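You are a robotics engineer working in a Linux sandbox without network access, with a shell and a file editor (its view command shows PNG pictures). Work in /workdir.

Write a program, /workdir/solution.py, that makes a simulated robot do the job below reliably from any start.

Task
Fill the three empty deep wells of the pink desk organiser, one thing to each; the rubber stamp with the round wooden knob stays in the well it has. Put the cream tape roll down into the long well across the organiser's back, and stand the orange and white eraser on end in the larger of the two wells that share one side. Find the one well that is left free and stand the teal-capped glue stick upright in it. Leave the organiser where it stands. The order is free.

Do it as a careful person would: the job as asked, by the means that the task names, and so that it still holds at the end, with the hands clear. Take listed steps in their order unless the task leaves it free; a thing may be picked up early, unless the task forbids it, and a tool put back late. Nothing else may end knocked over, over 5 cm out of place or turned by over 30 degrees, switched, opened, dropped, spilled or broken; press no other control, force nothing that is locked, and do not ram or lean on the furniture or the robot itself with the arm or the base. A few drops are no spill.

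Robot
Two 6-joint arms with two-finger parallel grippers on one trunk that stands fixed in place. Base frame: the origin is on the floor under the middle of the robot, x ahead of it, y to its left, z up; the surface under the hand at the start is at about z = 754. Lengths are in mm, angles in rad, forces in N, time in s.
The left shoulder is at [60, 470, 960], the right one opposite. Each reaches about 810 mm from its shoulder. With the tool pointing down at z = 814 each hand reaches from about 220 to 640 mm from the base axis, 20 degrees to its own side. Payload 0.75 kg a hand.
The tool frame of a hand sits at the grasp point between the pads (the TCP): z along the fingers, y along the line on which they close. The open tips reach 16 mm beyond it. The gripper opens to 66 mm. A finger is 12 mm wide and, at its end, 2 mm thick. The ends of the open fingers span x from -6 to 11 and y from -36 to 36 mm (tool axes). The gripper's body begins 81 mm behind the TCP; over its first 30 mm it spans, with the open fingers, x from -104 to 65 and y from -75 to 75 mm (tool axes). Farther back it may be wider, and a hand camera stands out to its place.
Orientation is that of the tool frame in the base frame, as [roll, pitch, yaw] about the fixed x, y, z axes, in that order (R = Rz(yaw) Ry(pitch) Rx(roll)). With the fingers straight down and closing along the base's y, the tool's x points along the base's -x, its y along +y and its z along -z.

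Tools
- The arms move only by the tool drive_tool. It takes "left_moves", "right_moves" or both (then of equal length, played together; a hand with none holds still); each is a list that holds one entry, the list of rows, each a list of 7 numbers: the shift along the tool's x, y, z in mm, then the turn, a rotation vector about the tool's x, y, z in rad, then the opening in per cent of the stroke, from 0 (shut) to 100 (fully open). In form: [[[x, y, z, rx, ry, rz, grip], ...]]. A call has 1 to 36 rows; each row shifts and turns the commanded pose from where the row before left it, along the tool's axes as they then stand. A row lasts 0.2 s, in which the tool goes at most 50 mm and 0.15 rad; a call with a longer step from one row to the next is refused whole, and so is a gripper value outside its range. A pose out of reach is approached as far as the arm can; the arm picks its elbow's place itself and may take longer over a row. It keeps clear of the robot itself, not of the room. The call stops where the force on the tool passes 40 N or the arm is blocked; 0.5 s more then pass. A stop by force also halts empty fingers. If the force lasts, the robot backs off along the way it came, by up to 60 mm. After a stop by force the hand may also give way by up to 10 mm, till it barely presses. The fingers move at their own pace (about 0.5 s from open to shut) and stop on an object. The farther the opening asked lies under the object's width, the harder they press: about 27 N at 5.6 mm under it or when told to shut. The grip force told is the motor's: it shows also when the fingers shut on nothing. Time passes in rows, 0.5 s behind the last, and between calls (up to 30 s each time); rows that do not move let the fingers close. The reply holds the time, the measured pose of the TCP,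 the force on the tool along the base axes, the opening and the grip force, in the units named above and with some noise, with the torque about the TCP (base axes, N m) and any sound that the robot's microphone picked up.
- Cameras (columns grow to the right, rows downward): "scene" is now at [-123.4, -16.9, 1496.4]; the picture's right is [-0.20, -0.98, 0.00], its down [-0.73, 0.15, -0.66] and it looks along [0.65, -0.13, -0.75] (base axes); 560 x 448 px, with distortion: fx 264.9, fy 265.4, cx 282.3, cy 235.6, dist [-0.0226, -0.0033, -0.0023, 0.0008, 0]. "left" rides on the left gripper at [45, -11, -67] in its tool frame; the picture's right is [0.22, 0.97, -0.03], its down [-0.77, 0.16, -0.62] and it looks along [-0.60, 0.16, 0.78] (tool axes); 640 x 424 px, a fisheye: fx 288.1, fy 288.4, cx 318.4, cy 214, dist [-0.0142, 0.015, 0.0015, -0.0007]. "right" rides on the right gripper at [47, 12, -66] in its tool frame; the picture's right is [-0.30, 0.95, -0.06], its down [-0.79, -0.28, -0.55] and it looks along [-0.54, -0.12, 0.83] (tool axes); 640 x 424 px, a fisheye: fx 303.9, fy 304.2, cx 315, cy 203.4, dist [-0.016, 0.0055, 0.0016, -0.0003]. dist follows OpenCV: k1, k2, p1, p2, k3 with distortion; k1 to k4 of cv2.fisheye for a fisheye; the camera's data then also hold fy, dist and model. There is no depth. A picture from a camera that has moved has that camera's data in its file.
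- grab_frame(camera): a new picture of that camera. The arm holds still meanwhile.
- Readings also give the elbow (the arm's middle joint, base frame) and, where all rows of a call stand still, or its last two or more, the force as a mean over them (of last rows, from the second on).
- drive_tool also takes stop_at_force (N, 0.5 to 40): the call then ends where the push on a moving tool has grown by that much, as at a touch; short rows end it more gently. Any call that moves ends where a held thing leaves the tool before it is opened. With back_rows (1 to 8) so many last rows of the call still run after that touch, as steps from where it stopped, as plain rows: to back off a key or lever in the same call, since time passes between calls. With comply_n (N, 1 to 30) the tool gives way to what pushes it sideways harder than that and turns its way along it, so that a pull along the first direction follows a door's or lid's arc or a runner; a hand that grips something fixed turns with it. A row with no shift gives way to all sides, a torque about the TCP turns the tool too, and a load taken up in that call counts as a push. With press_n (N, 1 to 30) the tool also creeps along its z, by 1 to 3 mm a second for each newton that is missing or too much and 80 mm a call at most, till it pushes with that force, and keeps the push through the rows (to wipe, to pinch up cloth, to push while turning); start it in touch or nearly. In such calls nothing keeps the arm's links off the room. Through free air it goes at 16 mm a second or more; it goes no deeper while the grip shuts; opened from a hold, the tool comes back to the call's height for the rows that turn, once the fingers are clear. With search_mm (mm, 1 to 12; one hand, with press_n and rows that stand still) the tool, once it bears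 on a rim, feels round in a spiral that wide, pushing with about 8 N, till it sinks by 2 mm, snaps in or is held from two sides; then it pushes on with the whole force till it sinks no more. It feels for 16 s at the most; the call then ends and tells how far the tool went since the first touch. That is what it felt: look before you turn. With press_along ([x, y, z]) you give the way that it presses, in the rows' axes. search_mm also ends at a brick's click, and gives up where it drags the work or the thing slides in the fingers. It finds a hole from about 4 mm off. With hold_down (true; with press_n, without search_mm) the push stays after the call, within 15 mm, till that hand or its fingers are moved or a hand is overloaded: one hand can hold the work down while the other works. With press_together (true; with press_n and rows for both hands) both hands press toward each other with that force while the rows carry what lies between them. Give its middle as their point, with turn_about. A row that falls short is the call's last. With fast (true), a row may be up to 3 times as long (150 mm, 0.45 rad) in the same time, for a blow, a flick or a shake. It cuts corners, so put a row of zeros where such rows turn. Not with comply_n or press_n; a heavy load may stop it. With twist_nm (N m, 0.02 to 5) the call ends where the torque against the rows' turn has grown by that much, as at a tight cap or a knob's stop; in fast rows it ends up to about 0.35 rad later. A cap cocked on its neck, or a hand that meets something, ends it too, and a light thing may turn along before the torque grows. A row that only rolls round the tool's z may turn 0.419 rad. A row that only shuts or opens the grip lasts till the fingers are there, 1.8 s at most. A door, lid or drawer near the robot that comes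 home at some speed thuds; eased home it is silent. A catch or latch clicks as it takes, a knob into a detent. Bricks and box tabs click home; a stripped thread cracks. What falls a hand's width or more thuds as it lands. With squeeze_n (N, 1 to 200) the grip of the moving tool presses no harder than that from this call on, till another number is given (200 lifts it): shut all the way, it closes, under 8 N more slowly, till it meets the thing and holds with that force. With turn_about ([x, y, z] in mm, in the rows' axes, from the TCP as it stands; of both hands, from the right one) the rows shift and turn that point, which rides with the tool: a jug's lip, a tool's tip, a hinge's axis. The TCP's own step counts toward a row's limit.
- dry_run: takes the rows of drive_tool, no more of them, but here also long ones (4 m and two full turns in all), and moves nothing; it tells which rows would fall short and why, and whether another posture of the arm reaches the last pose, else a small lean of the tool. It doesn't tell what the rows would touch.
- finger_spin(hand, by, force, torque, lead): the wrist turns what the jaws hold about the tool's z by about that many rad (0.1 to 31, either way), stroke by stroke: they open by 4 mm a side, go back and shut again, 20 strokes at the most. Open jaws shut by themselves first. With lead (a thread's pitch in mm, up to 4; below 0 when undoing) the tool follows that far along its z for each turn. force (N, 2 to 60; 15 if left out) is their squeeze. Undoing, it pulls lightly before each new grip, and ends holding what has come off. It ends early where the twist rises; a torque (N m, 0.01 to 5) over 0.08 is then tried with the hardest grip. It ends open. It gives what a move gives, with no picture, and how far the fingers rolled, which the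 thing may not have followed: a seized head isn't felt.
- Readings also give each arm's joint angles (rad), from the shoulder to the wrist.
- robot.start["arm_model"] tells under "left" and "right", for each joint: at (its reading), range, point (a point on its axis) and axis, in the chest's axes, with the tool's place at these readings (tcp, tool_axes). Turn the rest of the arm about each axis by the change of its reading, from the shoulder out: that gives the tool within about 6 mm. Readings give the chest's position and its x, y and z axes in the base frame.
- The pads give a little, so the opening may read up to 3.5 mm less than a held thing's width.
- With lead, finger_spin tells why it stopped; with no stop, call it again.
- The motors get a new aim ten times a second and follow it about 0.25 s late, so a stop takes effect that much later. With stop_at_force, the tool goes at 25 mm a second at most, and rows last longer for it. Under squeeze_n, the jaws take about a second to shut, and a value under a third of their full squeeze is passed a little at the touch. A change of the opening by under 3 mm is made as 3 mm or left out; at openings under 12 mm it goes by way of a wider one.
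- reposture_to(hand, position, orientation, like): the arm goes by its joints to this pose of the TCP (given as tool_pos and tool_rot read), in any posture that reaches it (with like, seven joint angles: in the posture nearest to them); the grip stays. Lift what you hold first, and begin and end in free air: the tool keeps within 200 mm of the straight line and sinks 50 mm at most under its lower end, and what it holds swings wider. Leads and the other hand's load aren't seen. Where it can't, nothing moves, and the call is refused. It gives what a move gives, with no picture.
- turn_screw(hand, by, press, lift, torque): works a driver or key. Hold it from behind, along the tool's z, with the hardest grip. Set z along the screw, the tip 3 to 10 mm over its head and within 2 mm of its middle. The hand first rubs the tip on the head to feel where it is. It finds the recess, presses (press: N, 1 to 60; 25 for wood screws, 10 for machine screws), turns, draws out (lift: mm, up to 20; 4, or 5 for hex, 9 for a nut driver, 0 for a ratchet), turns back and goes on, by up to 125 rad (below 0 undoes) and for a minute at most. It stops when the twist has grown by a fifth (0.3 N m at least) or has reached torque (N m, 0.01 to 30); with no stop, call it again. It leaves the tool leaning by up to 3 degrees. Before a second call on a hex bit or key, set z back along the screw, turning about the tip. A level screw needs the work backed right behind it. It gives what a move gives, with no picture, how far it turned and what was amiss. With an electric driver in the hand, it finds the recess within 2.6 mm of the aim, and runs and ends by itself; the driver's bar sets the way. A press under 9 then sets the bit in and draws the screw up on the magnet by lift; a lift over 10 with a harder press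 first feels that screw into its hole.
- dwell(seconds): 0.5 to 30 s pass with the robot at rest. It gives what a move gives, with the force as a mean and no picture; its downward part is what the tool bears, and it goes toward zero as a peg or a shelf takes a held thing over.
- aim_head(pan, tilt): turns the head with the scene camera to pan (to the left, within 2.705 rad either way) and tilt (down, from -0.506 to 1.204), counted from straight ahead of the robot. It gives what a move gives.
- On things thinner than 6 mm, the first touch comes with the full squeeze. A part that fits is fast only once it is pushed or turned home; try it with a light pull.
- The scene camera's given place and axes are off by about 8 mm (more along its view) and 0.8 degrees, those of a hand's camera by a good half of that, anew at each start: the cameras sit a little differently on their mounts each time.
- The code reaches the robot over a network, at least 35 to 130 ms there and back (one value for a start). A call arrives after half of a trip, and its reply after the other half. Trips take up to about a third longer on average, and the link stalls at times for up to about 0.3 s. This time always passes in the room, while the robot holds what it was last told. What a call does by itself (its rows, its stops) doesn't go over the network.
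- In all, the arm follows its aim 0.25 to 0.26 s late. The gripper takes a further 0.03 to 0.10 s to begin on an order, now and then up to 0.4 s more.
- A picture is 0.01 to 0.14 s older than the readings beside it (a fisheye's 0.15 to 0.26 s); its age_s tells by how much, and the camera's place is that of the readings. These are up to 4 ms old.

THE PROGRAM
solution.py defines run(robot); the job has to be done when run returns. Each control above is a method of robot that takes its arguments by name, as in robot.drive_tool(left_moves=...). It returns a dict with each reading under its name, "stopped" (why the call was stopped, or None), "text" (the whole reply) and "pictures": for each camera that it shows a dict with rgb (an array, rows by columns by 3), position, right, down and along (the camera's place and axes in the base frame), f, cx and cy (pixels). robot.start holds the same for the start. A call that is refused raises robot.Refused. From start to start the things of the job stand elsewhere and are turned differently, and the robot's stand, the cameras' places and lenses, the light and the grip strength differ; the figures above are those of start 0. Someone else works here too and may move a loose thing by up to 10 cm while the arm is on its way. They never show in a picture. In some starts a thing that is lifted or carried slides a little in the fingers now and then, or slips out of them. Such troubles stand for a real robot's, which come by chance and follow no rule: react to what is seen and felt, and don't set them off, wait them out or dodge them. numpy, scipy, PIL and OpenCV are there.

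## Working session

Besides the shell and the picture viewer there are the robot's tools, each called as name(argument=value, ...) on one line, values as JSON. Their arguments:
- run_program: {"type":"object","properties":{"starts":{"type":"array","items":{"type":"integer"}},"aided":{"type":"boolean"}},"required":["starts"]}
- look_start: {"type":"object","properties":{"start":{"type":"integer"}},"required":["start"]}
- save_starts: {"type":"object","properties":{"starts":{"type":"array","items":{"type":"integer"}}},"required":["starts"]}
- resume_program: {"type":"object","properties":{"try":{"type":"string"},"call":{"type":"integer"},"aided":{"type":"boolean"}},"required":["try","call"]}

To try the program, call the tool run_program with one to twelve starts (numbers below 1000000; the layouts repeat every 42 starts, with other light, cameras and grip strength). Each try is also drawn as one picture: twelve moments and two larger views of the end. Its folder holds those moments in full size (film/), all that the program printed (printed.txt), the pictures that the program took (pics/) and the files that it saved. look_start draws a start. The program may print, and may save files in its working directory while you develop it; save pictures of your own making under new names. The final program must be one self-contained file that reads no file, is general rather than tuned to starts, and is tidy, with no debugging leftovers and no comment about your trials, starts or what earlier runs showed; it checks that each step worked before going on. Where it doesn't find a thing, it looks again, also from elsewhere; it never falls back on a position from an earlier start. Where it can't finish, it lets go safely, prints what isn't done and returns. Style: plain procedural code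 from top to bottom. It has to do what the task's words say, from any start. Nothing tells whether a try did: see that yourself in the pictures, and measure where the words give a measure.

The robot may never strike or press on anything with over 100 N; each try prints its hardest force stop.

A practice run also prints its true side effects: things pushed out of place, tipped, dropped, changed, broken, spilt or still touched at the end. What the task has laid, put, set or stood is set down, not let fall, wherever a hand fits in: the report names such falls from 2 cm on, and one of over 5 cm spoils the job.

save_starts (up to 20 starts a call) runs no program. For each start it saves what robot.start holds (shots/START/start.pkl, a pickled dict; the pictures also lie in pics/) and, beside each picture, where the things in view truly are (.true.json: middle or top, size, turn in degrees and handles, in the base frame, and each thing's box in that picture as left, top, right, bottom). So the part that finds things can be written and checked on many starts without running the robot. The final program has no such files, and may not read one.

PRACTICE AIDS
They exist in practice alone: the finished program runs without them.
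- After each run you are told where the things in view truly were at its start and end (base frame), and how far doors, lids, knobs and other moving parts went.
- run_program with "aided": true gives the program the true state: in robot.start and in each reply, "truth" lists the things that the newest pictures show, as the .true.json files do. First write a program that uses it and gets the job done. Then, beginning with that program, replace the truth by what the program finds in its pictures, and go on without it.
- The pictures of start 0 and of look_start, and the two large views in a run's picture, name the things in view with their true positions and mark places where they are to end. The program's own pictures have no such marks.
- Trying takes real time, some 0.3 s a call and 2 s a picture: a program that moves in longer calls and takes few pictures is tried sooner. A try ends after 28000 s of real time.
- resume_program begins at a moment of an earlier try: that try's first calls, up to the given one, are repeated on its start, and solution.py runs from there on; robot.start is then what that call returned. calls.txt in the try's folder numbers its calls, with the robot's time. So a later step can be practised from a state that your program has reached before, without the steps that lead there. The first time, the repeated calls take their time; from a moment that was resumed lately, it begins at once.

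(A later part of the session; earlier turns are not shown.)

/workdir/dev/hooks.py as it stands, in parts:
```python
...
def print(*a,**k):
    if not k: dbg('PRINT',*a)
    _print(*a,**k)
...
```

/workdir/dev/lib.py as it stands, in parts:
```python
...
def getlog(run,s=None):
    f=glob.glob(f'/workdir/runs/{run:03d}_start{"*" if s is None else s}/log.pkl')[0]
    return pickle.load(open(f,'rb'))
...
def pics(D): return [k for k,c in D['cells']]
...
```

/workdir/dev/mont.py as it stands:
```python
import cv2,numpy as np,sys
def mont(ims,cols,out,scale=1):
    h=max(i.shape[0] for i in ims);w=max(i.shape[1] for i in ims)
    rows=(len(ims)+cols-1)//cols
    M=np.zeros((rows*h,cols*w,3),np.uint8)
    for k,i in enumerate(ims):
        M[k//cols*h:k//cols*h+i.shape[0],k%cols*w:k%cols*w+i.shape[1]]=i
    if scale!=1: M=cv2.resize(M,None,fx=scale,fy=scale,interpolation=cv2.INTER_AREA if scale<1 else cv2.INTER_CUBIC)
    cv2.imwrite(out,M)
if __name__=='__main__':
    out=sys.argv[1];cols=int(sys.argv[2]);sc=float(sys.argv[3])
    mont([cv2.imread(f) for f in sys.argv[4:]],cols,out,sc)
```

```bash
cd /workdir && cat src/f_survey.py src/g_plan.py
```

```text
# ------------------------------------------------------------------ looking

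USUAL_DESK_HEIGHT = 754.0
MAP_AXIS = np.arange(-450, 451, 2.5)
ERROR_SPREAD = np.array([0.012, 0.01, 0.014, 0.035, 0.025, 0.03, 5, 5, 5])


def place_view(cell, view, camera):
    """Gives a view its camera's pose, and with it the part of the picture that the organiser covers."""
    view['camera'], view['organiser'] = camera, np.zeros_like(view['hidden'])
    if 'organiser' in cell:
        view['organiser'] = hull_mask(view['picture'], apply(inverse(camera) @ cell['organiser'], ORGANISER_BOX), 3)


def arms_mask(cell, picture, camera):
    """The part of the head's picture that the arms cover."""
    mask, cube = np.zeros(picture['rgb'].shape[:2], bool), grid([-25, 25], [-25, 25], [-25, 25])
    for arm in cell['arms']:
        elbow, wrist = apply(forearm_pose(arm['hand'], arm['joints']), [[-FOREARM, 0, 0], [0, 0, 0]])
        gripper = apply(true_pose(arm, arm['joints']), grid([-40, 60], [-70, 70], [-WRIST_TO_TCP, 25]))
        for part in ((SHOULDER[arm['hand']] + cube, elbow + 2 * cube), (elbow + cube, wrist + cube), (gripper,)):
            mask |= hull_mask(picture, apply(inverse(camera), np.vstack(part)))
    return mask


def take_view(cell, arm=None):
    """A picture from an arm's camera, or from the head's, with all that is known about it."""
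    source = arm['hand'] if arm else 'scene'
    picture = cell['robot'].grab_frame(camera=source)['pictures'][source]
    view, camera = {'picture': picture, 'tints': tints(picture)}, given_camera_pose(picture)
    red, _, light = view['tints']
    black = (light < -1.3) & (np.abs(red) < 0.15)
    view['hidden'] = grown(np.pad(black[1:-1, 1:-1], 1, constant_values=True), 2)
    if arm:
        if arm['mount'] is arm['given mount']:
            mount, agreeing = fit_mount(picture, arm['mount'], arm['opening'])
            if agreeing >= 45:
                arm['mount'] = mount
        view['robot'] = finger_mask(picture, arm['mount'], arm['opening'])
        view['hidden'] |= view['robot']
        view['joints'] = nominal_joints(source, camera @ inverse(arm['given mount']))
        camera = true_pose(arm, view['joints']) @ arm['mount']
    else:
        view['robot'] = arms_mask(cell, picture, camera)
    place_view(cell, view, camera)
    return view


def viewpoints(cell, arm, target, distance, least_slant=0):
    """Joint readings at which the camera sees a point from at least so far, and a cost for each."""
    chance, count, eye = cell['chance'], 4000, arm['mount'][:3, 3]
    farther = 280 * chance.random((count, 1)) ** 2
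    poses = (shift(target) @ turn('z', chance.uniform(-np.pi, np.pi, count))
             @ turn('y', np.pi + chance.uniform(0, 1.1, count)) @ turn('z', chance.uniform(-np.pi, np.pi, count))
             @ shift(-eye - unit([0, 0, 55] - eye) * (distance + farther)))
    joints, eyes = joints_for(arm, poses), apply(poses, [eye])[:, 0]
    slant = 1 - unit(eyes - target)[:, 2]
    costs = (strain(joints) + 6 * slant + 30 * np.maximum(slant - 0.25, 0) + 100 * np.maximum(least_slant - slant, 0)
             + farther[:, 0] / 100)
    in_the_way = [corners for corners in obstacles(cell, arm) if gap_to([corners], target[None]) > 5]
    good = (costs < 16) & (gap_to(in_the_way, np.linspace(eyes, target, 20, axis=1)[:, :-2]) > 12)
    floor = desk_slab(cell, 100 if 'divider' in cell else DIVIDER[0, 2])
    good[good] = arm_gap(arm, joints[good], tool_points(arm), obstacles(cell, arm) + [floor]) > 20 + arm['doubt']
    if not good.any():
        raise RuntimeError('the %s hand cannot look there' % arm['hand'])
    return joints[good], costs[good]


# ------------------------------------------------------------------ surveying the desk

def shows_near(view, centre, radius):
    """The part of a picture that shows the level of a point within some distance of it."""
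    rows, columns = view['hidden'].shape
    pixels = np.stack(np.meshgrid(np.arange(1.5, columns, 4), np.arange(1.5, rows, 4)), -1)
    near = length(on_level(view['camera'], rays(view['picture'], pixels), centre[2]) - centre) < radius
    return cv2.resize(near.astype(np.uint8), (columns, rows)) > 0


def spot_organiser(cell, view):
    """The organiser's rough pose in the head's picture, or None. Its light tray tells front from back."""
    mask = colour_mask(view, 'organiser') & shows_near(view, [0, 0, cell['desk'] + 50], 1250)
    pose = find_on_desk(view, 'organiser', cell['desk'], mask, np.eye(4))
    if pose is None:
        return None
    ways = pose @ turn('z', [0, np.pi])
    tray = pixels_of(view, apply(ways, grid(np.linspace(-35, 35, 8), np.linspace(-60, -35, 4), [TRAY_WALL_HEIGHT])))
    return ways[sample(view['tints'][2], tray, -1).mean(1).argmax()]


def note_things(cell, view, names):
    """Notes where the view shows these things on the desk, and gives the names of those that it shows."""
    around, seen = shows_near(view, apply(cell['organiser'], [[0, -120, 40]])[0], 480), []
    for name in names:
        before = cell['things'].get(name, RESTS[name][0])
        pose = find_on_desk(view, name, cell['desk'], colour_mask(view, name) & around, before)
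        if pose is not None and gap_to([apply(cell['organiser'], ORGANISER_BOX)], pose[None, :3, 3]) > 0:
            cell['things'][name] = pose
            seen.append(name)
    return seen


def desk_map(cell, views):
    """How light the desk is round the organiser, seen from above; rows go along the organiser's x."""
    points, layers = apply(cell['organiser'], grid(MAP_AXIS, MAP_AXIS, [0])), []
    for view in views:
        pixels = pixels_of(view, points)
        light = sample(np.where(view['robot'] | view['organiser'], np.nan, view['tints'][2]), pixels)
        central = (length(points - cell['organiser'][:3, 3]) < MAP_AXIS[-10])
        central &= unit(apply(inverse(view['camera']), points))[:, 2] > 0.55
        layers.append(np.where(central, np.exp(light), np.nan))
    return np.ma.median(np.ma.masked_invalid(layers), 0).filled(0).reshape(len(MAP_AXIS), -1).astype(np.float32)


def note_divider(cell, views):
    """Maps the desk, and finds the white divider at the far end of the dark gap between two desks."""
    cell['map'], cell['map frame'] = desk_map(cell, views), cell['organiser']
    middle, best = len(MAP_AXIS) // 2, 5.0
    for angle in np.arange(-45, 45, 0.5):
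        turned = cv2.warpAffine(cell['map'], cv2.getRotationMatrix2D((middle, middle), -angle, 1), cell['map'].shape)
        turned = cv2.blur(turned, (3, 5))
        beside = np.minimum(np.roll(turned, 7, 0), np.roll(turned, -7, 0))
        darker = ((beside > 0.4) & (cv2.erode(turned, np.ones((9, 9))) > 0)) * np.clip(1 - turned / (beside + 0.01), 0, 1)
        total = np.cumsum(darker - 0.27, 1)
        run_up = total - np.minimum.accumulate(total, 1)
        if run_up.max() > best:
            best, (row, column) = run_up.max(), np.unravel_index(run_up.argmax(), run_up.shape)
            cell['divider'] = (cell['organiser'] @ turn('z', np.radians(angle))
                               @ shift([MAP_AXIS[row], MAP_AXIS[column], 0]))


def look_over_desk(cell):
    """Finds all roughly with the head, which turns till it has the organiser, clear of the arms."""
    first_aim = cell['robot'].start['head pan, tilt']
    for count, aim in enumerate([first_aim, first_aim, (0.0, 0.85), (0.9, 0.7), (-0.9, 0.7), (1.7, 0.7), (-1.7, 0.7)]):
        if count == 1:
            for arm in cell['arms']:
                travel(cell, arm, ASIDE)
        cell['robot'].aim_head(pan=aim[0], tilt=aim[1])
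        view = take_view(cell)
        pose = spot_organiser(cell, view)
        if pose is None:
            continue
        covered = view['robot'][hull_mask(view['picture'], apply(inverse(view['camera']) @ pose, ORGANISER_BOX))]
        if count or covered.mean() < 0.15:
            cell['organiser'] = pose
            place_view(cell, view, view['camera'])
            note_things(cell, view, NAMES)
            note_divider(cell, [view])
            return view
    raise RuntimeError('the organiser is nowhere in view')


def sight_organiser(cell, view):
    """The organiser's exact pose in a hand camera's frame, or None."""
    picture, to_camera = view['picture'], inverse(view['camera'])
    seen = fit_rims(picture, search_rims(picture, to_camera @ cell['organiser']), view['hidden'])
    if seen is None:
        spotted = spot_organiser(cell, view)
        if spotted is not None:
            seen = fit_rims(picture, search_rims(picture, to_camera @ spotted), view['hidden'])
    return seen


def fit_errors(cell):
    """Fits the organiser's pose and the errors of the arms' readings to all sightings of the organiser."""
    def misfit(numbers):
        organiser = shift([0, 0, numbers[3]]) @ slid(cell['organiser'], numbers)
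        parts = []
        for arm, errors in zip(cell['arms'], numbers[4:].reshape(2, 9)):
            parts.append(errors / ERROR_SPREAD)
            for joints, seen in arm['sightings']:
                off = inverse(organiser) @ true_pose({**arm, 'errors': errors}, joints) @ arm['mount'] @ seen
                parts.append(to_vector(about([0, 0, -RIM_HEIGHT], off)) / [0.6, 0.6, 0.6, 0.006, 0.006, 0.003])
        return np.concatenate(parts)

    numbers = np.concatenate([np.zeros(4)] + [arm['errors'] for arm in cell['arms']])
    numbers = least_squares(misfit, numbers, loss='soft_l1', f_scale=2.5,
                            x_scale=np.r_[10, 10, 0.05, 10, ERROR_SPREAD, ERROR_SPREAD]).x
    cell['organiser'] = shift([0, 0, numbers[3]]) @ slid(cell['organiser'], numbers)
    cell['desk'] = cell['organiser'][2, 3]
    for arm, errors in zip(cell['arms'], numbers[4:].reshape(2, 9)):
        arm['errors'] = errors


def note_organiser(cell, view, point):
    """Sets the organiser's pose right at one of its points; gives by how much, or None if it doesn't show."""
    seen = sight_organiser(cell, view)
    if seen is None:
        return None
    off = to_vector(about(-point, inverse(cell['organiser']) @ view['camera'] @ seen))
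    if abs(off[2]) > 5 or length(off[3:5]) > 0.05:
        return None
    motion = about(point, slid(np.eye(4), off[[0, 1, 5]]))
    cell['organiser'] = cell['organiser'] @ motion
    for arm in cell['arms']:
        arm['sightings'] = [(joints, pose @ motion) for joints, pose in arm['sightings']]
    if length(off[:2]) > 10:
        cell['well costs'] = {}
    return length(off[:2])


def calibrate(cell, arm):
    """Looks at the organiser from several sides, to learn where it is and where the tool truly is."""
    park(cell, arm)
    views, arm['handicap'] = [], 5 * arm['handicap']
    for _ in range(16):
        rim = apply(cell['organiser'], [[0, -20, RIM_HEIGHT]])[0]
        joints, costs = viewpoints(cell, arm, rim, 190 if arm['sightings'] else 280)
        novelty = [length((joints - view['joints']) * [3, 2, 1, 2, 2, 0.7]) for view in views]
        travel(cell, arm, joints[np.argmin(costs + 0.5 * length(joints - arm['joints']) - 3 * np.min(novelty or [0], 0))])
        views.append(take_view(cell, arm))
        seen = sight_organiser(cell, views[-1])
        if seen is not None:
            arm['sightings'].append((views[-1]['joints'], seen))
            fit_errors(cell)
            arm['doubt'] = 15.0
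        if len(arm['sightings']) >= 7 and arm['mount'] is not arm['given mount']:
            arm['doubt'] = arm['handicap'] = 0.0
            return
    raise RuntimeError('the %s hand gets no clear view of the organiser' % arm['hand'])


def look_at(cell, arm, target, distance=180, least_slant=0.12):
    """Takes the hand's camera over a point, and gives its view from there."""
    if arm['doubt']:
        calibrate(cell, arm)
    park(cell, arm)
    joints, costs = viewpoints(cell, arm, target, distance, least_slant)
    travel(cell, arm, joints[np.argmin(costs + length(joints - arm['joints']))])
    return take_view(cell, arm)


def nearest_arm(cell, point):
    return min(cell['arms'], key=lambda arm: length(point - SHOULDER[arm['hand']]) + 30 * arm['handicap'])


def survey(cell):
    """Finds the organiser, the desk's height, the divider and, as far as they show, the things."""
    for arm in cell['arms']:
        travel(cell, arm, PARKED)
    head_view = look_over_desk(cell)
    arm = nearest_arm(cell, apply(cell['organiser'], [[-75, -50, 0]])[0])
    calibrate(cell, arm)
    spotted = spot_organiser(cell, head_view)
    if spotted is not None:
        place_view(cell, head_view, shift((cell['organiser'] - spotted)[:3, 3]) @ head_view['camera'])
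    views = [head_view]
    note_divider(cell, views)
    if 'divider' in cell:
        views += [look_at(cell, arm, point, 320, 0) for point in apply(cell['divider'], [[40, -60, 0], [60, -120, 0]])]
        note_divider(cell, views)
    for view in views:
        note_things(cell, view, NAMES)


# ------------------------------------------------------------------ choosing how to take and put

def pinches(roll, height, bite):
    """Tool poses, at every pitch, whose fingertips reach by the bite past a point on a thing's axis."""
    return (shift([0, 0, height]) @ turn('z', roll) @ turn('y', np.radians(np.arange(90, 271, 5)))
            @ shift([-TIP_X, 0, bite - TIP_Z]))


# The tool's poses in each thing's frame, and the turns that leave the thing's shape as it is.
GRASPS = {'glue stick': pinches(0, 38, 3),
          'tape roll': np.vstack([turn('x', QUARTER) @ pinches(0, 19, 3)[6:31:2], pinches(0, 0, 3)]),
          'eraser': np.vstack([pinches(0, 24, 2), pinches(QUARTER, 22, 0)])}
ROLLS = turn('z', np.arange(24) * np.pi / 12)
ALIKE = {'glue stick': ROLLS,
         'tape roll': np.vstack([ROLLS, ROLLS @ turn('x', np.pi)]),
         'eraser': np.vstack([ROLLS[::12], ROLLS[::12] @ turn('x', np.pi)])}
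STANDING = {'glue stick': np.eye(4), 'tape roll': turn('x', QUARTER), 'eraser': np.eye(4)}
WELL_SPREAD = {'glue stick': (8, 3, 0.3, 0, 0), 'tape roll': (70, 12, 0.35, 0.6, 0.4), 'eraser': (9, 11, QUARTER, 0, 0)}
SKEWS = turn('z', [0, -0.12, 0.12, -0.24, 0.24])
OPEN_TO_TAKE, OPEN_TO_RELEASE = 20.0, 3.5
LIFT, ENTRY_GAP, RIM_GAP, REGRASP_COST = 35.0, 12.0, 2.5, 14.0


def backed_off(tool):
    return raised(tool, 15) @ shift([0, 0, -35])


def crowding(gaps):
    return np.where(gaps > 4, 0.03 * np.maximum(25 - gaps, 0) ** 2, np.inf)


def desk_costs(cell, arm, name, poses, grasps):
    """The cost of having the thing in each grasp at each pose on the desk, by pose, like turn and grasp."""
    tools = poses[:, None, None] @ ALIKE[name][:, None] @ grasps
    costs = np.full(tools.shape[:3], np.inf)
    good = (np.abs(tools[..., 2, 1]) < 0.25) & (tools[..., 2, 2] < -0.45)
    joints = joints_for(arm, np.stack([tools[good], backed_off(tools[good]), raised(tools[good], LIFT)], 1))
    over_desk = (tools[good][:, 2, :3] @ BODY.T).min(1) + tools[good][:, 2, 3] - cell['desk']
    cost = strain(joints).max(1) + crowding(1.5 * over_desk - 4) + 2 * (1 + tools[good][:, 2, 2])
    cost += 400 * tools[good][:, 2, 1] ** 2
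    fingers = finger_points(min(grasp_width(name, grasps[-1]) + OPEN_TO_TAKE, STROKE))
    near = np.isfinite(cost)
    cost[near] += crowding(arm_gap(arm, joints[near, :2], fingers, standing_obstacles(cell, name)).min(1))
    costs[good] = cost
    return costs


def least_rise(name, points):
    """By how much each set of points (organiser's frame) has to rise to keep off the rims."""
    x, y, z = np.moveaxis(points.astype(np.float32), -1, 0)
    rim = np.where((np.abs(x) < 43) & (y < 40), TRAY_WALL_HEIGHT, RIM_HEIGHT) + RIM_GAP
    return np.maximum(((wall_gap(name, x, y) < RIM_GAP) * (rim - z)).max(-1), 0.5)


def well_costs(cell, arm, name, grasp, choices):
    """The cost of each choice of a pose in the well, and the tool's lowest pose over it.

    A choice is a shift in x and y, a turn, a tilt, a spin and the number of a like turn. The
    fingers taper, so the rims may keep them from taking the thing all the way to the floor.
    """
    x, y, yaw, tilt, spin, like = choices.T
    poses = (shift(np.c_[x, y, 0 * x] + [*WELL[name].mean(0), 0]) @ turn('z', yaw) @ turn('x', tilt)
             @ STANDING[name] @ ALIKE[name][like.astype(int)] @ turn('z', spin))
    costs, tools = np.full(len(choices), np.inf), poses @ grasp
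    good = np.flatnonzero(tools[:, 2, 2] < -0.5)
    poses = resting(name, poses[good], WELL_FLOOR)
    gaps = wall_gap(name, *apply(poses, SURFACE[name]).T[:2]).min(0)
    entries = joints_for(arm, cell['organiser'] @ raised(poses @ grasp, RIM_HEIGHT - WELL_FLOOR + ENTRY_GAP))
    kept = np.flatnonzero((gaps > 3) & (joint_room(entries) > 0))[:300]
    if not len(kept):
        return costs, tools
    good, lowest = good[kept], poses[kept] @ grasp
    fingers = finger_points(grasp_width(name, grasp) + OPEN_TO_RELEASE, 3)
    drops = least_rise(name, apply(lowest, np.vstack([fingers, BODY[BODY[:, 2] > -115] + [0, 0, 4]])))
    tools[good] = cell['organiser'] @ raised(lowest, drops)
    joints = joints_for(arm, tools[good])
    around = [desk_slab(cell)] + [apply(cell[part], DIVIDER) for part in ('divider',) if part in cell]
    costs[good] = (np.interp(drops, [0, 18, 42, 48, 100], [0, 9 if name == 'tape roll' else 22, 50, 70, 400])
                   + 1.5 * np.maximum(6.5 - gaps[kept], 0) + (name != 'tape roll') * 0.5 * np.hypot(x, y)[good]
                   + strain(entries[kept]) + strain(joints) + crowding(arm_gap(arm, joints, fingers[-12:], around)))
    return costs, tools


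def way_into_well(cell, arm, name, grasp, rounds):
    """The least cost that a search finds for putting the thing into its well in this grasp, and the tool's pose."""
    chance, spread = np.random.default_rng(0), np.array([*WELL_SPREAD[name], 0])
    choices = chance.uniform(-spread, spread, (1200 * rounds, 6))
    choices[:, 5] = chance.integers(len(ALIKE[name]), size=len(choices))
    for count in range(rounds):
        costs, tools = well_costs(cell, arm, name, grasp, choices)
        if not np.isfinite(costs.min()):
            break
        best = choices[np.argsort(costs)[:10]]
        choices = np.vstack([best, np.tile(best, (24, 1)) + chance.normal(0, spread / (4 + 2 * count), (240, 6))])
    return costs.min(), tools[costs.argmin()]


def free_spots(cell, name):
    """Poses on plain, free desk at which the thing could be put down to take it another way."""
    plain = cv2.erode((cell['map'] > 0.45).astype(np.uint8), np.ones((37, 37), np.uint8))
    places = grid(np.arange(-160, 321, 40), np.arange(-320, 1, 40), [0])
    cells = np.searchsorted(MAP_AXIS, places[:, :2])
    places = apply(cell['map frame'], places[plain[cells[:, 0], cells[:, 1]] > 0])
    room = gap_to(standing_obstacles(cell, name), places[:, None])
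    places = places[room > 55][::1 + (room > 55).sum() // 45]
    rests = RESTS[name][:3] if name != 'glue stick' else RESTS[name][:1]
    turns = np.vstack([turn('z', np.arange(12 if rest[2, 2] < 0.5 or name == 'eraser' else 1) * np.pi / 12) @ rest
                       for rest in rests])
    return resting(name, (shift(places)[:, None] @ turns).reshape(-1, 4, 4), cell['desk'])


def costs_to_go(cell, name):
    """What it costs to finish from each grasp of each arm, and from each free spot, with regrasps if need be."""
    if name not in cell['well costs']:
        cell['well costs'][name] = np.array([[way_into_well(cell, arm, name, grasp, 4)[0] for grasp in GRASPS[name]]
                                             for arm in cell['arms']])
    spots, from_grasp = free_spots(cell, name), cell['well costs'][name]
    handling = np.stack([desk_costs(cell, arm, name, spots, GRASPS[name]).min(1) + arm['handicap']
                         for arm in cell['arms']], 1)
    for _ in range(2):
        from_spot = (handling + from_grasp).min((1, 2)) + REGRASP_COST
        from_grasp = np.minimum(from_grasp, (handling + from_spot[:, None, None]).min(0, initial=np.inf))
    return from_grasp, spots, from_spot


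def choose_take(cell, name):
    """The arm that should take the thing as it lies, the tool's pose at it, and the grasp once it is held.

    The two differ where the tool has to come at a skew, which goes when the fingers close.
    """
    pose = cell['things'][name]
    skewed = resting(name, pose @ SKEWS, apply(pose, SURFACE[name])[:, 2].min())
    costs = np.array([desk_costs(cell, arm, name, skewed, GRASPS[name]) + arm['handicap'] + to_go
                      for arm, to_go in zip(cell['arms'], costs_to_go(cell, name)[0])])
    if not np.isfinite(costs.min()):
        del cell['things'][name]
        raise RuntimeError('no hand can bring the %s to its well' % name)
    arm, skew, like, grasp = np.unravel_index(costs.argmin(), costs.shape)
    grasp = ALIKE[name][like] @ GRASPS[name][grasp]
    return cell['arms'][arm], inverse(pose) @ skewed[skew] @ grasp, grasp


def choose_spot(cell, arm):
    """The cost of going on by way of the desk, and the pose in which to put the held thing down."""
    name = arm['holds']
    _, spots, from_spot = costs_to_go(cell, name)
    costs = desk_costs(cell, arm, name, spots, inverse(arm['held at'])[None])[..., 0] + from_spot[:, None]
    spot, like = np.unravel_index(costs.argmin(), costs.shape)
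    return costs.min(), spots[spot] @ ALIKE[name][like]
```

```bash
cd /workdir && cat src/h_handle.py src/z_run.py dev/hooks.py build.sh dev/ed.py
```

```text
# ------------------------------------------------------------------ checking

def well_mouth(name):
    return np.r_[WELL[name].mean(0), RIM_HEIGHT]


def moved_by(name, pose, before):
    return length(apply(pose, SURFACE[name]) - apply(before, SURFACE[name])).max()


def still_there(cell, view, name):
    """Tells whether a close view shows the thing about where it was, and notes its exact pose."""
    before, to_camera = cell['things'][name], inverse(view['camera'])
    numbers, score = track(view, name, lambda n: to_camera @ raised(slid(before, n), n[..., 3]), [5, 5, 0.15, 1.5])
    if score > 0.35:
        cell['things'][name] = raised(slid(before, numbers), numbers[3])
    return score > 0.35


def slid_in_fingers(numbers):
    """A shift, and a swing about the line between the fingertips."""
    return shift(numbers[..., :3]) @ about([TIP_X, 0, TIP_Z], turn('y', numbers[..., 3]))


def has_slid(arm, view):
    """Tells whether the held thing has slid or swung between the fingers, and notes how."""
    def pose_at(numbers):
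        return inverse(arm['mount']) @ slid_in_fingers(numbers) @ arm['held at']

    numbers, score = track(view, arm['holds'], pose_at, [9, 1.5, 9, 0.4])
    if score < track(view, arm['holds'], pose_at, [0.8, 0.8, 0.8, 0.012])[1] + 0.06:
        return False
    arm['held at'] = slid_in_fingers(numbers * [1, 0, 1, 1]) @ arm['held at']
    return True


def area_in_well(cell, view, name):
    """How many square mm of what shows through the well's mouth are far less red than its walls."""
    mouth = grid(*(WELL[name] + [[2], [-2]]).T, [RIM_HEIGHT])
    inside = hull_mask(view['picture'], apply(inverse(view['camera']) @ cell['organiser'], mouth))
    inside &= ~view['robot'] & ~grown(~view['organiser'], 12)
    red = view['tints'][0]
    if not inside.any():
        return 0.0
    other = inside & (red < (-0.15 if name == 'glue stick' else 0.55 * np.percentile(red[inside], 70)))
    scale = length(apply(cell['organiser'], mouth).mean(0) - view['camera'][:3, 3]) / view['picture']['f']
    return sum(blob.sum() for blob in blobs(~grown(~other, 1), 5)[:1]) * scale ** 2


def shows_in_well(cell, name):
    """Looks into the thing's well, from up to three sides."""
    point = apply(cell['organiser'], [well_mouth(name)])[0]
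    for least_slant in (0, 0, 0.03):
        view = look_at(cell, nearest_arm(cell, point), point, 170, least_slant)
        if note_organiser(cell, view, well_mouth(name)) is not None and area_in_well(cell, view, name) > 50:
            return True
    return False


def search_for(cell, name):
    """Looks for a thing with the head, and then with the hands all round the organiser."""
    park(cell)
    if note_things(cell, take_view(cell), [name]):
        return
    for point in apply(cell['organiser'], grid([0, 200, -200], [-170, -300, 0, 170], [0])):
        if note_things(cell, look_at(cell, nearest_arm(cell, point), point, 300, 0), [name]):
            return
    raise RuntimeError('the %s is nowhere in view' % name)


# ------------------------------------------------------------------ taking and putting

def plan_take(cell, name):
    """Looks at the thing from near by, if need be with both hands, and chooses how to take it."""
    arm = nearest_arm(cell, cell['things'][name][:3, 3])
    for _ in range(3):
        point, looked_with = cell['things'][name][:3, 3], arm
        if not note_things(cell, look_at(cell, arm, point), [name]):
            del cell['things'][name]
            raise RuntimeError('the %s is not where it was' % name)
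        arm, approach, grasp = choose_take(cell, name)
        if arm is looked_with and length(cell['things'][name][:3, 3] - point) < 40:
            break
    return arm, approach, grasp


def take(cell, name):
    """Picks the thing up, and gives the arm that holds it."""
    arm, approach, grasp = plan_take(cell, name)
    width = grasp_width(name, grasp)
    park(cell, arm)
    set_opening(cell, arm, width + OPEN_TO_TAKE)
    travel(cell, arm, joints_for(arm, backed_off(cell['things'][name] @ approach)), 2 * FINE)
    if not still_there(cell, take_view(cell, arm), name):
        raise RuntimeError('the %s has moved' % name)
    for short in (20, 0):
        glide(cell, arm, cell['things'][name] @ approach @ shift([0, 0, -short]), FINE)
    if not still_there(cell, take_view(cell, arm), name):
        raise RuntimeError('the %s has moved' % name)
    tool = true_pose(arm, arm['joints'])
    set_opening(cell, arm, 0)
    if not -4 < arm['opening'] - width < 2.5:
        set_opening(cell, arm, width + OPEN_TO_TAKE)
        raise RuntimeError('the fingers missed the %s' % name)
    off = to_vector(about([-TIP_X, 0, -TIP_Z], inverse(tool) @ cell['things'].pop(name) @ approach))
    arm['holds'], arm['held at'] = name, slid_in_fingers(off[[0, 1, 2, 4]] * [1, 0, 1, 1]) @ inverse(grasp)
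    glide(cell, arm, raised(tool, LIFT))
    return arm


def let_go(cell, arm):
    """Opens the fingers just enough, and gives the thing's width."""
    width = grasp_width(arm['holds'], inverse(arm['held at']))
    arm['holds'] = None
    set_opening(cell, arm, width + OPEN_TO_RELEASE)
    return width


def put_on_desk(cell, arm, spot):
    name, tool = arm['holds'], spot @ inverse(arm['held at'])
    travel(cell, arm, joints_for(arm, raised(tool, LIFT)))
    glide(cell, arm, raised(tool, 10), FINE)
    if has_slid(arm, take_view(cell, arm)):
        raise RuntimeError('the %s slid in the fingers' % name)
    glide(cell, arm, raised(tool, 0.5), 2 * FINE)
    cell['things'][name] = spot
    set_opening(cell, arm, let_go(cell, arm) + OPEN_TO_TAKE)
    glide(cell, arm, backed_off(tool))


def put_into_well(cell, arm, tool):
    name, lowest = arm['holds'], inverse(cell['organiser']) @ tool
    depth = RIM_HEIGHT - apply(lowest @ arm['held at'], SURFACE[name])[:, 2].min()
    travel(cell, arm, joints_for(arm, raised(tool, depth + ENTRY_GAP)))
    view = take_view(cell, arm)
    if has_slid(arm, view):
        raise RuntimeError('the %s slid in the fingers' % name)
    view['hidden'] |= hull_mask(view['picture'], apply(inverse(arm['mount']) @ arm['held at'], SURFACE[name]), 6)
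    note_organiser(cell, view, well_mouth(name))
    tool = cell['organiser'] @ lowest
    glide(cell, arm, raised(tool, depth + 4), 2 * FINE)
    glide(cell, arm, raised(tool, depth - 12), 2 * FINE)
    if has_slid(arm, take_view(cell, arm)):
        raise RuntimeError('the %s slid in the fingers' % name)
    glide(cell, arm, raised(tool, 12), FINE)
    glide(cell, arm, tool)
    let_go(cell, arm)
    glide(cell, arm, raised(tool, depth + ENTRY_GAP))
    back_out(cell, arm)


def next_step(cell, name):
    """Brings the thing one step nearer to its well; tells whether it is seen in there."""
    arm = next((arm for arm in cell['arms'] if arm['holds']), None)
    if arm is None:
        if name not in cell['things']:
            if shows_in_well(cell, name):
                return True
            search_for(cell, name)
        arm = take(cell, name)
    has_slid(arm, take_view(cell, arm))
    desk_cost, spot = choose_spot(cell, arm)
    well_cost, tool = way_into_well(cell, arm, name, inverse(arm['held at']), 10)
    if well_cost < desk_cost + 8:
        put_into_well(cell, arm, tool)
    elif np.isfinite(desk_cost):
        put_on_desk(cell, arm, spot)
    else:
        raise RuntimeError('there is no place for the %s' % name)
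    return False


def put_away(cell, name):
    for _ in range(14):
        try:
            for arm in cell['arms']:
                back_out(cell, arm)
            if next_step(cell, name):
                return True
        except (RuntimeError, cell['robot'].Refused) as trouble:
            print('Trying again:', trouble)
    return False


def run(robot):
    cell = {'robot': robot, 'arms': [new_arm(robot.start, hand) for hand in HANDS], 'desk': USUAL_DESK_HEIGHT,
            'things': {}, 'well costs': {}, 'chance': np.random.default_rng(0)}
    survey(cell)
    for name in NAMES:
        if not put_away(cell, name):
            print('Not done:', name)
    park(cell)


# ---- development hooks
import pickle as _pk, time as _time, traceback as _tb
_LOG=[];_D={'cell':None,'truth':{}};_F=open('debug.txt','w')
np.set_printoptions(suppress=True,linewidth=220,precision=1)
def dbg(*a): print('[%d]'%len(_LOG),*a,file=_F,flush=True)
class _Rob:
    def __init__(s,r): s.r=r;s.start=r.start;s.Refused=r.Refused
    def __getattr__(s,n):
        def f(**k):
            rep=getattr(s.r,n)(**k);_LOG.append((n,k,rep))
            for t in rep.get('truth') or []: _D['truth'][t['name']]=t
            if rep.get('stopped'): dbg('STOPPED',rep['stopped'][:150])
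            return rep
        return f
def _wrap(name,after):
    g=globals()
    if name not in g: return
    f=g[name]
    def w(*a,**k):
        n=len(_LOG);t=_time.process_time();r=f(*a,**k)
        try: after(r,len(_LOG)-n,_time.process_time()-t,*a,**k)
        except Exception: dbg('hook',_tb.format_exc())
        return r
    g[name]=w
def _snap(cell): return _pk.loads(_pk.dumps({k:v for k,v in cell.items() if k not in('robot',)}))
_CELLS=[]
def _rel(name):
    T=_D['truth'];o=T['desk organiser'];cell=_D['cell']
    return (cell['things'][name][:3,3]-cell['organiser'][:3,3])-(np.array(T[name]['centre'])-o['centre']+[0,0,50])
def _a_glide(r,n,t,cell,arm,pose,*a,**k):
    e=to_vector(inverse(pose)@true_pose(arm,arm['joints']));dbg('glide',arm['hand'],'calls',n,'err',pose[:3,:3]@e[:3],e[3:]*1000,'F',_LOG[-1][2].get(arm['hand']+'_force'),'z %.1f'%(pose[2,3]-cell['desk']))
_wrap('glide',_a_glide)
def _a_note(r,n,t,cell,view,names):
    for name in names:
        if name not in r: dbg('not seen',name);continue
        P=cell['things'][name]
        dbg('seen',name,P[:3,3],'up',P[2,:3],'yaw %.0f'%np.degrees(np.arctan2(P[1,0],P[0,0])),'vs truth',_rel(name) if name in _D['truth'] and 'desk organiser' in _D['truth'] else '','%.1fs'%t)
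_wrap('note_things',_a_note)
def _a_cal(r,n,t,cell,arm):
    E=np.array([to_vector(inverse(true_pose(arm,j))@cell['organiser']@inverse(arm['mount']@s)) for j,s in arm['sightings']])
    dbg('calibrated',arm['hand'],'calls',n,'res mm',length(E[:,:3]),'mrad',length(E[:,3:])*1000,'err',arm['errors']*([1000]*6+[1]*3),'mount',(arm['mount']-arm['given mount'])[:3,3],'%.1fs'%t)
_wrap('calibrate',_a_cal)
def _a_div(r,n,t,cell,views):
    if 'divider' in cell: v=to_vector(inverse(cell['organiser'])@cell['divider']);dbg('divider',v[:2],np.degrees(v[5]).round(1))
    else: dbg('NO DIVIDER')
_wrap('note_divider',_a_div)
def _a_view(r,n,t,cell,arm=None):
    _D['cell']=cell;c=_snap({k:v for k,v in cell.items() if k!='map'});_CELLS.append((len(_LOG),c))
_wrap('take_view',_a_view)
_wrap('free_path',lambda r,n,t,*a:dbg('path','NONE' if r is None else '','%.1fs'%t) if t>1.5 or r is None else 0)
_wrap('track',lambda r,n,t,view,name,f,sp:dbg('track',{4:'desk'}[4] if sp[2]<.5 else 'wide' if sp[0]>3 else 'tight',r[0]*np.where(np.array(sp)<.5,57.3,1),'%.2f'%r[1]))
_lean=lambda T:int(round(np.degrees(np.arccos(np.clip(-T[2,2],-1,1)))*(1 if T[2,0]>0 else -1)))
_wrap('choose_take',lambda r,n,t,cell,name:dbg('plan take',name,r[0]['hand'],'lean',_lean(cell['things'][name]@r[1]),'%.1fs'%t))
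def _a_way(r,n,t,cell,arm,name,g,rounds):
    if rounds<6: return
    if not np.isfinite(r[0]): return dbg('no way in')
    P=r[1]@arm['held at'];dbg('way in',name,'cost %.0f lean'%r[0],_lean(r[1]),'drop %.0f'%(apply(P,SURFACE[arm['holds']])[:,2].min()-cell['desk']-4),'at',(inverse(cell['organiser'])@P)[:3,3])
_wrap('way_into_well',_a_way)
_wrap('choose_spot',lambda r,n,t,cell,arm:dbg('spot cost %.0f'%r[0],r[1][:3,3],'lean',_lean(r[1]@inverse(arm['held at']))))
_wrap('note_organiser',lambda r,n,t,*a:dbg('organiser off',r and round(r,1)))
_wrap('area_in_well',lambda r,n,t,c,v,name:dbg('area',name,round(r)))
_print=print
def print(*a,**k):
    if not k: dbg('PRINT',*a)
    _print(*a,**k)
_wrap('set_opening',lambda r,n,t,cell,arm,o:dbg('opening %.1f ->'%o,arm['opening'],_LOG[-1][2].get(arm['hand']+'_grasp_force'),[l for l in _LOG[-1][2]['text'].split('\n') if 'sound' in l or 'heard' in l]))
_run=run
def run(robot):
    try: _run(_Rob(robot))
    except Exception: dbg(_tb.format_exc());print(_tb.format_exc()[-80:])
    dbg('cpu',_time.process_time())
    _pk.dump({'log':_LOG,'cells':_CELLS,'cell':_snap(_D['cell']),'start':robot.start},open('log.pkl','wb'))
#!/bin/bash
cd /workdir; cat src/*.py > solution.py
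if [ "$1" = dev ]; then cat dev/hooks.py >> solution.py; fi
python3 -m py_compile solution.py && wc -l solution.py
def sub(f,a,b,n=1):
    f='/workdir/src/'+f;s=open(f).read();assert a in s,(f,a);open(f,'w').write(s.replace(a,b) if n==0 else s.replace(a,b,n))
def put(f,name,code):
    """replace a top-level function"""
    import re
    f='/workdir/src/'+f;s=open(f).read();a=s.index('def '+name+'(');m=re.search(r'\n\n\n',s[a:]);b=a+m.end() if m else len(s)
    open(f,'w').write(s[:a]+(code.strip('\n')+'\n\n\n' if code else '')+s[b:])
```

```bash
cd /workdir/dev && cat lib.py show.py hand.py hand2.py; ls ../runs; cat ../runs/012_start69/debug.txt | cut -c1-170 | head -90
```

```text
import glob,pickle,sys,time
_src=''.join(open(f).read() for f in sorted(glob.glob('/workdir/src/[a-y]_*.py')))
open('/tmp/_lib.py','w').write(_src);exec(compile(_src,'/tmp/_lib.py','exec'))
np.set_printoptions(suppress=True,linewidth=200)
from tr import truth,start,starts,org_pose
from mont import mont
from vis import draw
def getlog(run,s=None):
    f=glob.glob(f'/workdir/runs/{run:03d}_start{"*" if s is None else s}/log.pkl')[0]
    return pickle.load(open(f,'rb'))
class Replay:
    def __init__(s,rep): s.rep=rep
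    def __getattr__(s,n): return lambda **k:s.rep
def getview(D,n,cell=None):
    """view of call n (1-based)"""
    c=cell or dict([c for k,c in D['cells'] if k==n][0]);name,k,rep=D['log'][n-1];c['robot']=Replay(rep)
    arm=None if k['camera']=='scene' else c['arms'][HANDS.index(k['camera'])]
    if arm and cell: arm['opening']=[c for k,c in D['cells'] if k==n][0]['arms'][HANDS.index(arm['hand'])]['opening']
    return c,arm,take_view(c,arm)
def pic(D,n): return D['log'][n-1][2]['pictures'][D['log'][n-1][1]['camera']]
def pics(D): return [k for k,c in D['cells']]
def cmds(D):
    """per drive call: n, hand, command joints, read joints, reply"""
    P={h:read_pose(D['start'],h) for h in HANDS};out=[]
    for n,(name,k,rep) in enumerate(D['log'],1):
        if name!='drive_tool': continue
        h='left' if 'left_moves' in k else 'right';Q=[nominal_joints(h,P[h])]
        for row in k[h+'_moves'][0]: P[h]=P[h]@from_vector(row[:6]);Q.append(nominal_joints(h,P[h]))
        out.append((n,h,np.array(Q),nominal_joints(h,read_pose(rep,h)),rep))
        if rep['stopped']: P[h]=read_pose(rep,h)
    return out
def trace(r,s,a,b):
    for n,h,Q,q,rep in cmds(getlog(r,s)):
        if a<=n<=b: print(n,h,len(Q)-1,'q',q.round(3),'lag',((q-Q[-1])*1000).round(0),'F',rep[h+'_force'],rep['stopped'] or '')
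from lib import *
"""show.py cols scale run:start n n ... [run:start n ...]; overlays held pose as known at the NEXT picture"""
cols=int(sys.argv[1]);sc=float(sys.argv[2]);ims=[]
for a in sys.argv[3:]:
    if ':' in a: r,s=a.split(':');D=getlog(int(r),s);continue
    n=int(a);c,arm,v=getview(D,n);sets=[];p=v['picture']
    nxt=([c for k,c in D['cells'] if k>n]+[D['cell']])[0]
    if arm and arm['holds']:
        a2=nxt['arms'][HANDS.index(arm['hand'])]
        for H,col in ((arm['held at'],(0,0,255)),(a2['held at'],(0,255,0))):
            P=inverse(arm['mount'])@H;sets.append((project(p,apply(P,edge_points(arm['holds'],P)[0])),col))
    for name,P in c['things'].items():
        P=inverse(v['camera'])@P
        if P[2,3]>30: sets.append((project(p,apply(P,edge_points(name,P)[0][::2])),(255,255,0)))
    if 'organiser' in c: sets.append((pixels_of(v,apply(c['organiser'],RIM)),(0,255,255)))
    im=draw(p,sets,2,None,min(2,150/np.percentile(p['rgb'],80))).copy();cv2.putText(im,s+' '+str(n),(20,70),0,2,(0,255,255),4);ims.append(im)
mont(ims,cols,'/tmp/m.png',sc/2)
from lib import *
def collect(runs):
    E=[]
    for f in sorted(sum([glob.glob(f'/workdir/runs/{r:03d}_*/log.pkl') for r in runs],[])):
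        D=pickle.load(open(f,'rb'));ep=None
        for n,c in D['cells']:
            if not any(a['holds'] for a in c['arms']): ep=None;continue
            c,arm,v=getview(D,n)
            if arm and arm['holds']:
                if ep is None: ep=[];E.append(ep)
                P=inverse(c['organiser'])@true_pose(arm,arm['joints'])@arm['held at']
                if gap_to([ORGANISER_BOX],apply(P,SURFACE[arm['holds']]))>-15 and len(ep)<6: ep.append((f.split('/')[-2][1:].replace('_start',':')+f' {n}',arm,v))
    return E
if __name__=='__main__':
    E=collect(map(int,sys.argv[1:]));pickle.dump(E,open('/tmp/hand.pkl','wb'));print(len(E),sum(map(len,E)))
from lib import *
E=pickle.load(open('/tmp/hand.pkl','rb'))
def sl(n): return shift(n[...,:3])@about([TIP_X,0,TIP_Z],turn('y',n[...,3])@turn('x',n[...,4])@turn('z',n[...,5]))
W=[11,.8,11,.22,.015,.015];TI=[1.2,.8,1.2,.015,.015,.015]
def dist(name,A,B):
    a,b=apply(A,SURFACE[name]),apply(B,SURFACE[name] if name!='tape roll' else rings([(25,-8),(25,8)],200))
    return length(a-b).max() if name!='tape roll' else length(a[:,None]-b).min(1).max()
def one(ep):
    rng=np.random.default_rng(1);H=ep[0][1]['held at'];R=[]
    for tag,arm,v in ep:
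        name=arm['holds'];C=inverse(arm['mount']);t=time.time()
        n,sc=track(v,name,lambda n:C@sl(n)@H,W);t=time.time()-t;P=sl(n)@H
        n1,s1=track(v,name,lambda n:C@sl(n)@H,TI)
        up=true_pose(arm,arm['joints'])[2,:3]*[1,0,1]
        H2=sl(np.r_[up*rng.uniform(6,18),rng.normal(0,.12),0,0])@H
        n2,s2=track(v,name,lambda n:C@sl(n)@H2,W);s3=track(v,name,lambda n:C@sl(n)@H2,TI)[1]
        R.append((tag,name[0],sc,sc-s1,dist(name,P,H),s2-s3,dist(name,sl(n2)@H2,H),n,P,sl(n2)@H2))
    return R
if __name__=='__main__':
    from multiprocessing import Pool
    R=sum(Pool(2).map(one,E),[]);pickle.dump(R,open('/tmp/R.pkl','wb'))
    for k in 'gte':
        A=np.array([r[2:7] for r in R if r[1]==k]);print(k,len(A));print(np.percentile(A,[0,10,50,90,100],0).T.round(2))
    for r in R:
        if r[3]>.04 or r[6]>7: print(r[0],r[1],np.round(r[2:7],2),(r[7][:4]*[1,1,1,57]).round(1))
004_start1
005_start1
006_start1
007_start1
008_start26
008_start6
008_start8
009_start18
009_start22
009_start27
009_start3
010_start0
010_start1
011_start0
011_start12
011_start27
011_start29
012_start42
012_start54
012_start60
012_start65
012_start69
012_start71
[4] seen glue stick [304.9  73.8 802.5] up [ 0. -0.  1.] yaw -0 vs truth [-2.1 -5.5  0.5] 0.3s
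[4] seen tape roll [467.7 -88.9 762. ] up [0. 0. 1.] yaw 0 vs truth [ 1.7 -2.3 -0. ] 0.3s
[4] seen eraser [ 382.2 -161.2  759.8] up [0. 1. 0.] yaw 54 vs truth [ 2.2 -2.5 -0.2] 0.3s
[4] divider [-214.8 -139.6] 16.0
[20] calibrated right calls 16 res mm [1.4 0.7 0.3 1.1 0.7 0.7 1. ] mrad [3.4 4.2 5.6 8.  2.1 4.4 9.4] err [  0.   -0.6   1.8  -7.3 -26.6 -60.8   0.    0.    0. ] mount [
[20] divider [-213.3 -150.5] 18.5
[24] divider [-215.7 -143.3] 18.5
[24] seen glue stick [298.1  65.8 789.7] up [0. 0. 1.] yaw -0 vs truth [-8.4 -2.6  0.5] 0.2s
[24] seen tape roll [ 463.  -100.   749.2] up [ 0. -0.  1.] yaw 0 vs truth [-2.6 -2.5  0. ] 0.2s
[24] seen eraser [ 375.7 -173.5  747. ] up [0. 1. 0.] yaw 54 vs truth [-3.9 -3.9 -0.2] 0.2s
[24] seen glue stick [307.2  68.1 789.7] up [-0. -0.  1.] yaw 0 vs truth [ 0.6 -0.4  0.5] 0.2s
[24] seen tape roll [466.1 -97.7 749.2] up [-0.  0.  1.] yaw 0 vs truth [ 0.5 -0.1  0. ] 0.2s
[24] seen eraser [ 583.7 -228.4  747. ] up [-0.  1.  0.] yaw -107 vs truth [204.2 -58.8  -0.2] 0.2s
[24] seen glue stick [306.5  68.4 789.7] up [-0.  0.  1.] yaw 0 vs truth [-0.1 -0.   0.5] 0.2s
[24] seen tape roll [466.1 -98.1 749.2] up [ 0. -0.  1.] yaw 0 vs truth [ 0.6 -0.5  0. ] 0.2s
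[24] not seen eraser
[42] calibrated left calls 18 res mm [0.8 0.8 1.3 0.8 1.3 2.5 0.7] mrad [4.  4.3 5.5 6.5 7.2 7.7 4.7] err [-3.1  3.8 -6.7  5.8  5.6 33.1  1.5  0.5  0.8] mount [4.5 0.5 0.
[44] seen glue stick [302.7  70.4 788.8] up [-0. -0.  1.] yaw 0 vs truth [-0.6 -0.2  0.5] 0.0s
[44] plan take glue stick left lean -45 1.3s
[45] opening 43.8 -> 44.1 0.1 []
[49] track desk [0.2 0.8 0.5 0.2] 0.77
[50] glide left calls 1 err [ 0.6 -0.3  0.7] [ 2.7 -3.4 -2.4] F [3.0, -2.6, 4.9] z 112.4
[52] glide left calls 2 err [-1.2  0.5 -1.5] [-2.6  1.4 -2.6] F [8.1, -5.7, -7.7] z 98.3
[53] track desk [ 0.4  0.3 -0.2  0. ] 0.68
[54] opening 0.0 -> 23.3 24.9 []
[55] hook Traceback (most recent call last):
  File "solution.py", line 1522, in w
    try: after(r,len(_LOG)-n,_time.process_time()-t,*a,**k)
         ~~~~~^^^^^^^^^^^^^^^^^^^^^^^^^^^^^^^^^^^^^^^^^^^^^
TypeError: _a_glide() missing 1 required positional argument: 'tol'

[56] track wide [-1.8  0.  -5.2  4.7] 0.80
[56] track tight [0. 0. 0. 0.] 0.32
[56] spot cost 33 [342.9  18.5 788.8] lean -50
[56] way in glue stick cost 31 lean -50 drop 23 at [-73.5 -52.6  75.7]
[59] track wide [-6.1  0.4 -1.8 -0.2] 0.77
[59] track tight [ 0. -0.  0.  0.] 0.43
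[59] PRINT Trying again: the glue stick slid in the fingers
[60] track wide [ 0.3  0.  -0.3  0.5] 0.76
[60] track tight [-0.  0. -0.  0.] 0.74
[60] spot cost 33 [342.9  18.5 788.8] lean -49
[60] way in glue stick cost 36 lean -49 drop 29 at [-73.4 -52.6  81.2]
[62] track wide [0.7 0.2 0.1 1.9] 0.73
[62] track tight [-0.   0.1 -0.  -0. ] 0.66
[62] PRINT Trying again: the glue stick slid in the fingers
[63] track wide [ 0.1  0.  -0.1  0.5] 0.74
[63] track tight [-0.   0.1 -0.  -0. ] 0.73
[63] spot cost 34 [342.9  18.5 788.8] lean -51
[63] way in glue stick cost 39 lean -51 drop 31 at [-73.4 -52.6  84. ]
[65] track wide [0.5 0.2 1.  0.7] 0.73
[65] track tight [ 0.4  0.3  0.3 -0.1] 0.71
[65] organiser off 1.8
[69] STOPPED stopped in row 6 (left hand): the force on the tool passed its limit at 40 N (the readings are from after the stop); the commanded pose is now the mea
[69] PRINT Trying again: the left hand is held up
[70] track wide [ 0.1  0.1  0.1 -0.6] 0.73
[70] track tight [-0.   0.1  0.  -0. ] 0.70
[70] spot cost 34 [342.9  18.5 788.8] lean -51
[70] way in glue stick cost 40 lean -51 drop 31 at [-73.5 -52.6  84. ]
[72] track wide [-0.4 -0.1  0.4  1.5] 0.73
[72] track tight [0. 0. 0. 0.] 0.70
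[72] organiser off 1.5
[76] PRINT Trying again: the left hand is held up
[77] track wide [-0.1  0.1  2.2  1.4] 0.77
[77] track tight [ 0.   0.2  0.3 -0. ] 0.69
[77] spot cost 34 [355.6  56.4 788.8] lean -53
[77] way in glue stick cost 40 lean -53 drop 33 at [-73.4 -52.6  85.2]
[79] track wide [-0.5  0.1 -0.2 -1. ] 0.75
[79] track tight [-0.   0.1 -0.  -0. ] 0.72
[79] organiser off 2.1
[82] glide left calls 3 err [ 0.3 -0.1  4.3] [ -1.6 -11.6  -2.3] F [4.3, -8.9, 28.5] z 190.4
[86] PRINT Trying again: the left hand is held up
[87] hook Traceback (most recent call last):
  File "solution.py", line 1522, in w
    try: after(r,len(_LOG)-n,_time.process_time()-t,*a,**k)
         ~~~~~^^^^^^^^^^^^^^^^^^^^^^^^^^^^^^^^^^^^^^^^^^^^^
TypeError: _a_glide() missing 1 required positional argument: 'tol'

[88] track wide [ 3.5  0.3 14.1  0.1] 0.38
[88] track tight [ 0.  0.  0. -0.] 0.34
[88] spot cost 34 [355.6  56.4 788.8] lean -53
[88] way in glue stick cost 41 lean -53 drop 33 at [-73.5 -52.6  85.2]
[90] track wide [-0.4 -0.1 -1.1 -1.7] 0.35
[90] track tight [ 0. -0.  0.  0.] 0.32
[90] organiser off 41.1
[91] glide left calls 1 err [0.9 1.6 2.7] [-7.9  0.6 -7.2] F [-21.1, 21.7, -0.3] z 190.4
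[92] glide left calls 1 err [ 1.1 -0.8  3.2] [-0.4 -6.6 -0.4] F [3.2, -2.6, 5.1] z 174.4
[93] track wide [-6.1 -0.3 -1.6  9.8] 0.38
[93] track tight [-0. -0. -0. -0.] 0.25
[93] PRINT Trying again: the glue stick slid in the fingers
[94] hook Traceback (most recent call last):
```

```bash
cd /workdir/dev && export OMP_NUM_THREADS=1; grep -n "^\[1[2-5]" ../runs/012_start54/debug.txt | grep -v hook | cut -c1-150 | head -50; python3 -c "
from lib import *
for s in (54,60): print(pics(getlog(12,s)))"
```

```text
154:[121] calibrated right calls 17 res mm [1.6 0.4 1.6 0.7 1.2 0.5 1.7] mrad [ 5.6  6.7  9.9  2.9 10.6  5.   5.4] err [ -2.4   2.5  -0.7  -3.2  14.5 
155:[123] seen eraser [ 286.5 -167.5  746. ] up [-0.  1.  0.] yaw -77 vs truth [-1.8 -1.4 -0.2] 0.1s
156:[123] plan take eraser right lean -40 1.8s
157:[124] opening 42.0 -> 42.0 0.1 []
158:[128] track desk [-1.3  0.8  0.7  0.1] 0.87
159:[130] glide right calls 2 err [-1.1  0.4 -1.7] [-4.  -2.3 -5.4] F [7.7, 6.2, -7.3] z 35.6
160:[131] glide right calls 1 err [-0.4 -0.7  0. ] [ 1.4 -4.5  6.7] F [18.5, 14.6, -8.3] z 20.3
161:[132] track desk [-1.8 -0.8  1.   0.5] 0.79
162:[133] opening 0.0 -> 20.8 32.5 []
169:[135] track wide [-0.  -0.1 -0.1 -1.3] 0.92
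170:[135] track tight [-0.1 -0.1 -0.  -0. ] 0.82
171:[135] spot cost 48 [323.5 -82.8 771.2] lean 51
172:[135] no way in
173:[138] glide right calls 1 err [1.3 0.1 0.8] [ 2.5  3.3 -0.8] F [-14.2, -10.3, 7.0] z 71.7
174:[139] track wide [-6.5  0.6 -3.  13.6] 0.84
175:[139] track tight [-0.  0. -0. -0.] 0.68
176:[139] PRINT Trying again: the eraser slid in the fingers
183:[141] track wide [-0.  0. -0. -0.] 0.85
184:[141] track tight [0. 0. 0. 0.] 0.84
185:[141] spot cost 47 [331.4 121.  771.2] lean 37
186:[141] no way in
187:[143] glide right calls 1 err [-1.  -0.8 -0.1] [-2.   5.5  5.3] F [-1.4, -0.6, 5.5] z 76.5
188:[144] track wide [-0.   0.  -0.  -0.1] 0.87
189:[144] track tight [0. 0. 0. 0.] 0.86
190:[145] glide right calls 1 err [-0.  -0.6 -1.7] [-0.7 -7.6  5.1] F [-10.4, -18.2, 5.4] z 67.0
191:[146] opening 25.5 -> 25.9 0.2 []
192:[147] opening 42.0 -> 41.8 0.1 []
199:[149] opening 66.0 -> 65.8 0.0 []
200:[152] seen eraser [328.4 139.6 746. ] up [-0.  1.  0.] yaw 4 vs truth [-0.9 -2.2 -0.2] 0.1s
201:[152] plan take eraser left lean 30 0.9s
202:[153] opening 42.0 -> 41.6 0.1 []
203:[155] track desk [-0.9  1.3 -0.1 -0.1] 0.91
204:[157] glide left calls 2 err [ 0.2 -0.2 -0.2] [ 1.2  2.9 -4.9] F [11.1, -19.6, -5.7] z 35.2
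205:[158] glide left calls 1 err [-0.6 -0.5 -0.9] [-0.1 -3.2 -0.8] F [12.5, -20.3, -4.5] z 17.9
206:[159] track desk [ 0.  -0.6  0.3  0. ] 0.90
[4, 6, 9, 11, 14, 16, 19, 21, 23, 25, 27, 30, 35, 38, 40, 43, 45, 47, 54, 56, 58, 60, 63, 70, 72, 76, 82, 85, 88, 89, 91, 97, 104, 107, 110, 112, 114, 116, 119, 121, 123, 128, 132, 135, 139, 141, 144, 152, 155, 159, 162, 165, 172, 175, 178, 182, 188, 191, 193, 194, 196, 198, 200, 204, 211]
[4, 6, 9, 11, 14, 16, 18, 20, 22, 24, 26, 30, 35, 38, 40, 43, 50, 52, 56, 59, 62, 65, 66, 70, 76, 79, 82, 85, 87, 90, 97, 100, 103, 105, 108, 110, 112, 114, 116, 119, 123, 126, 129, 132, 134, 137, 140, 147]
```

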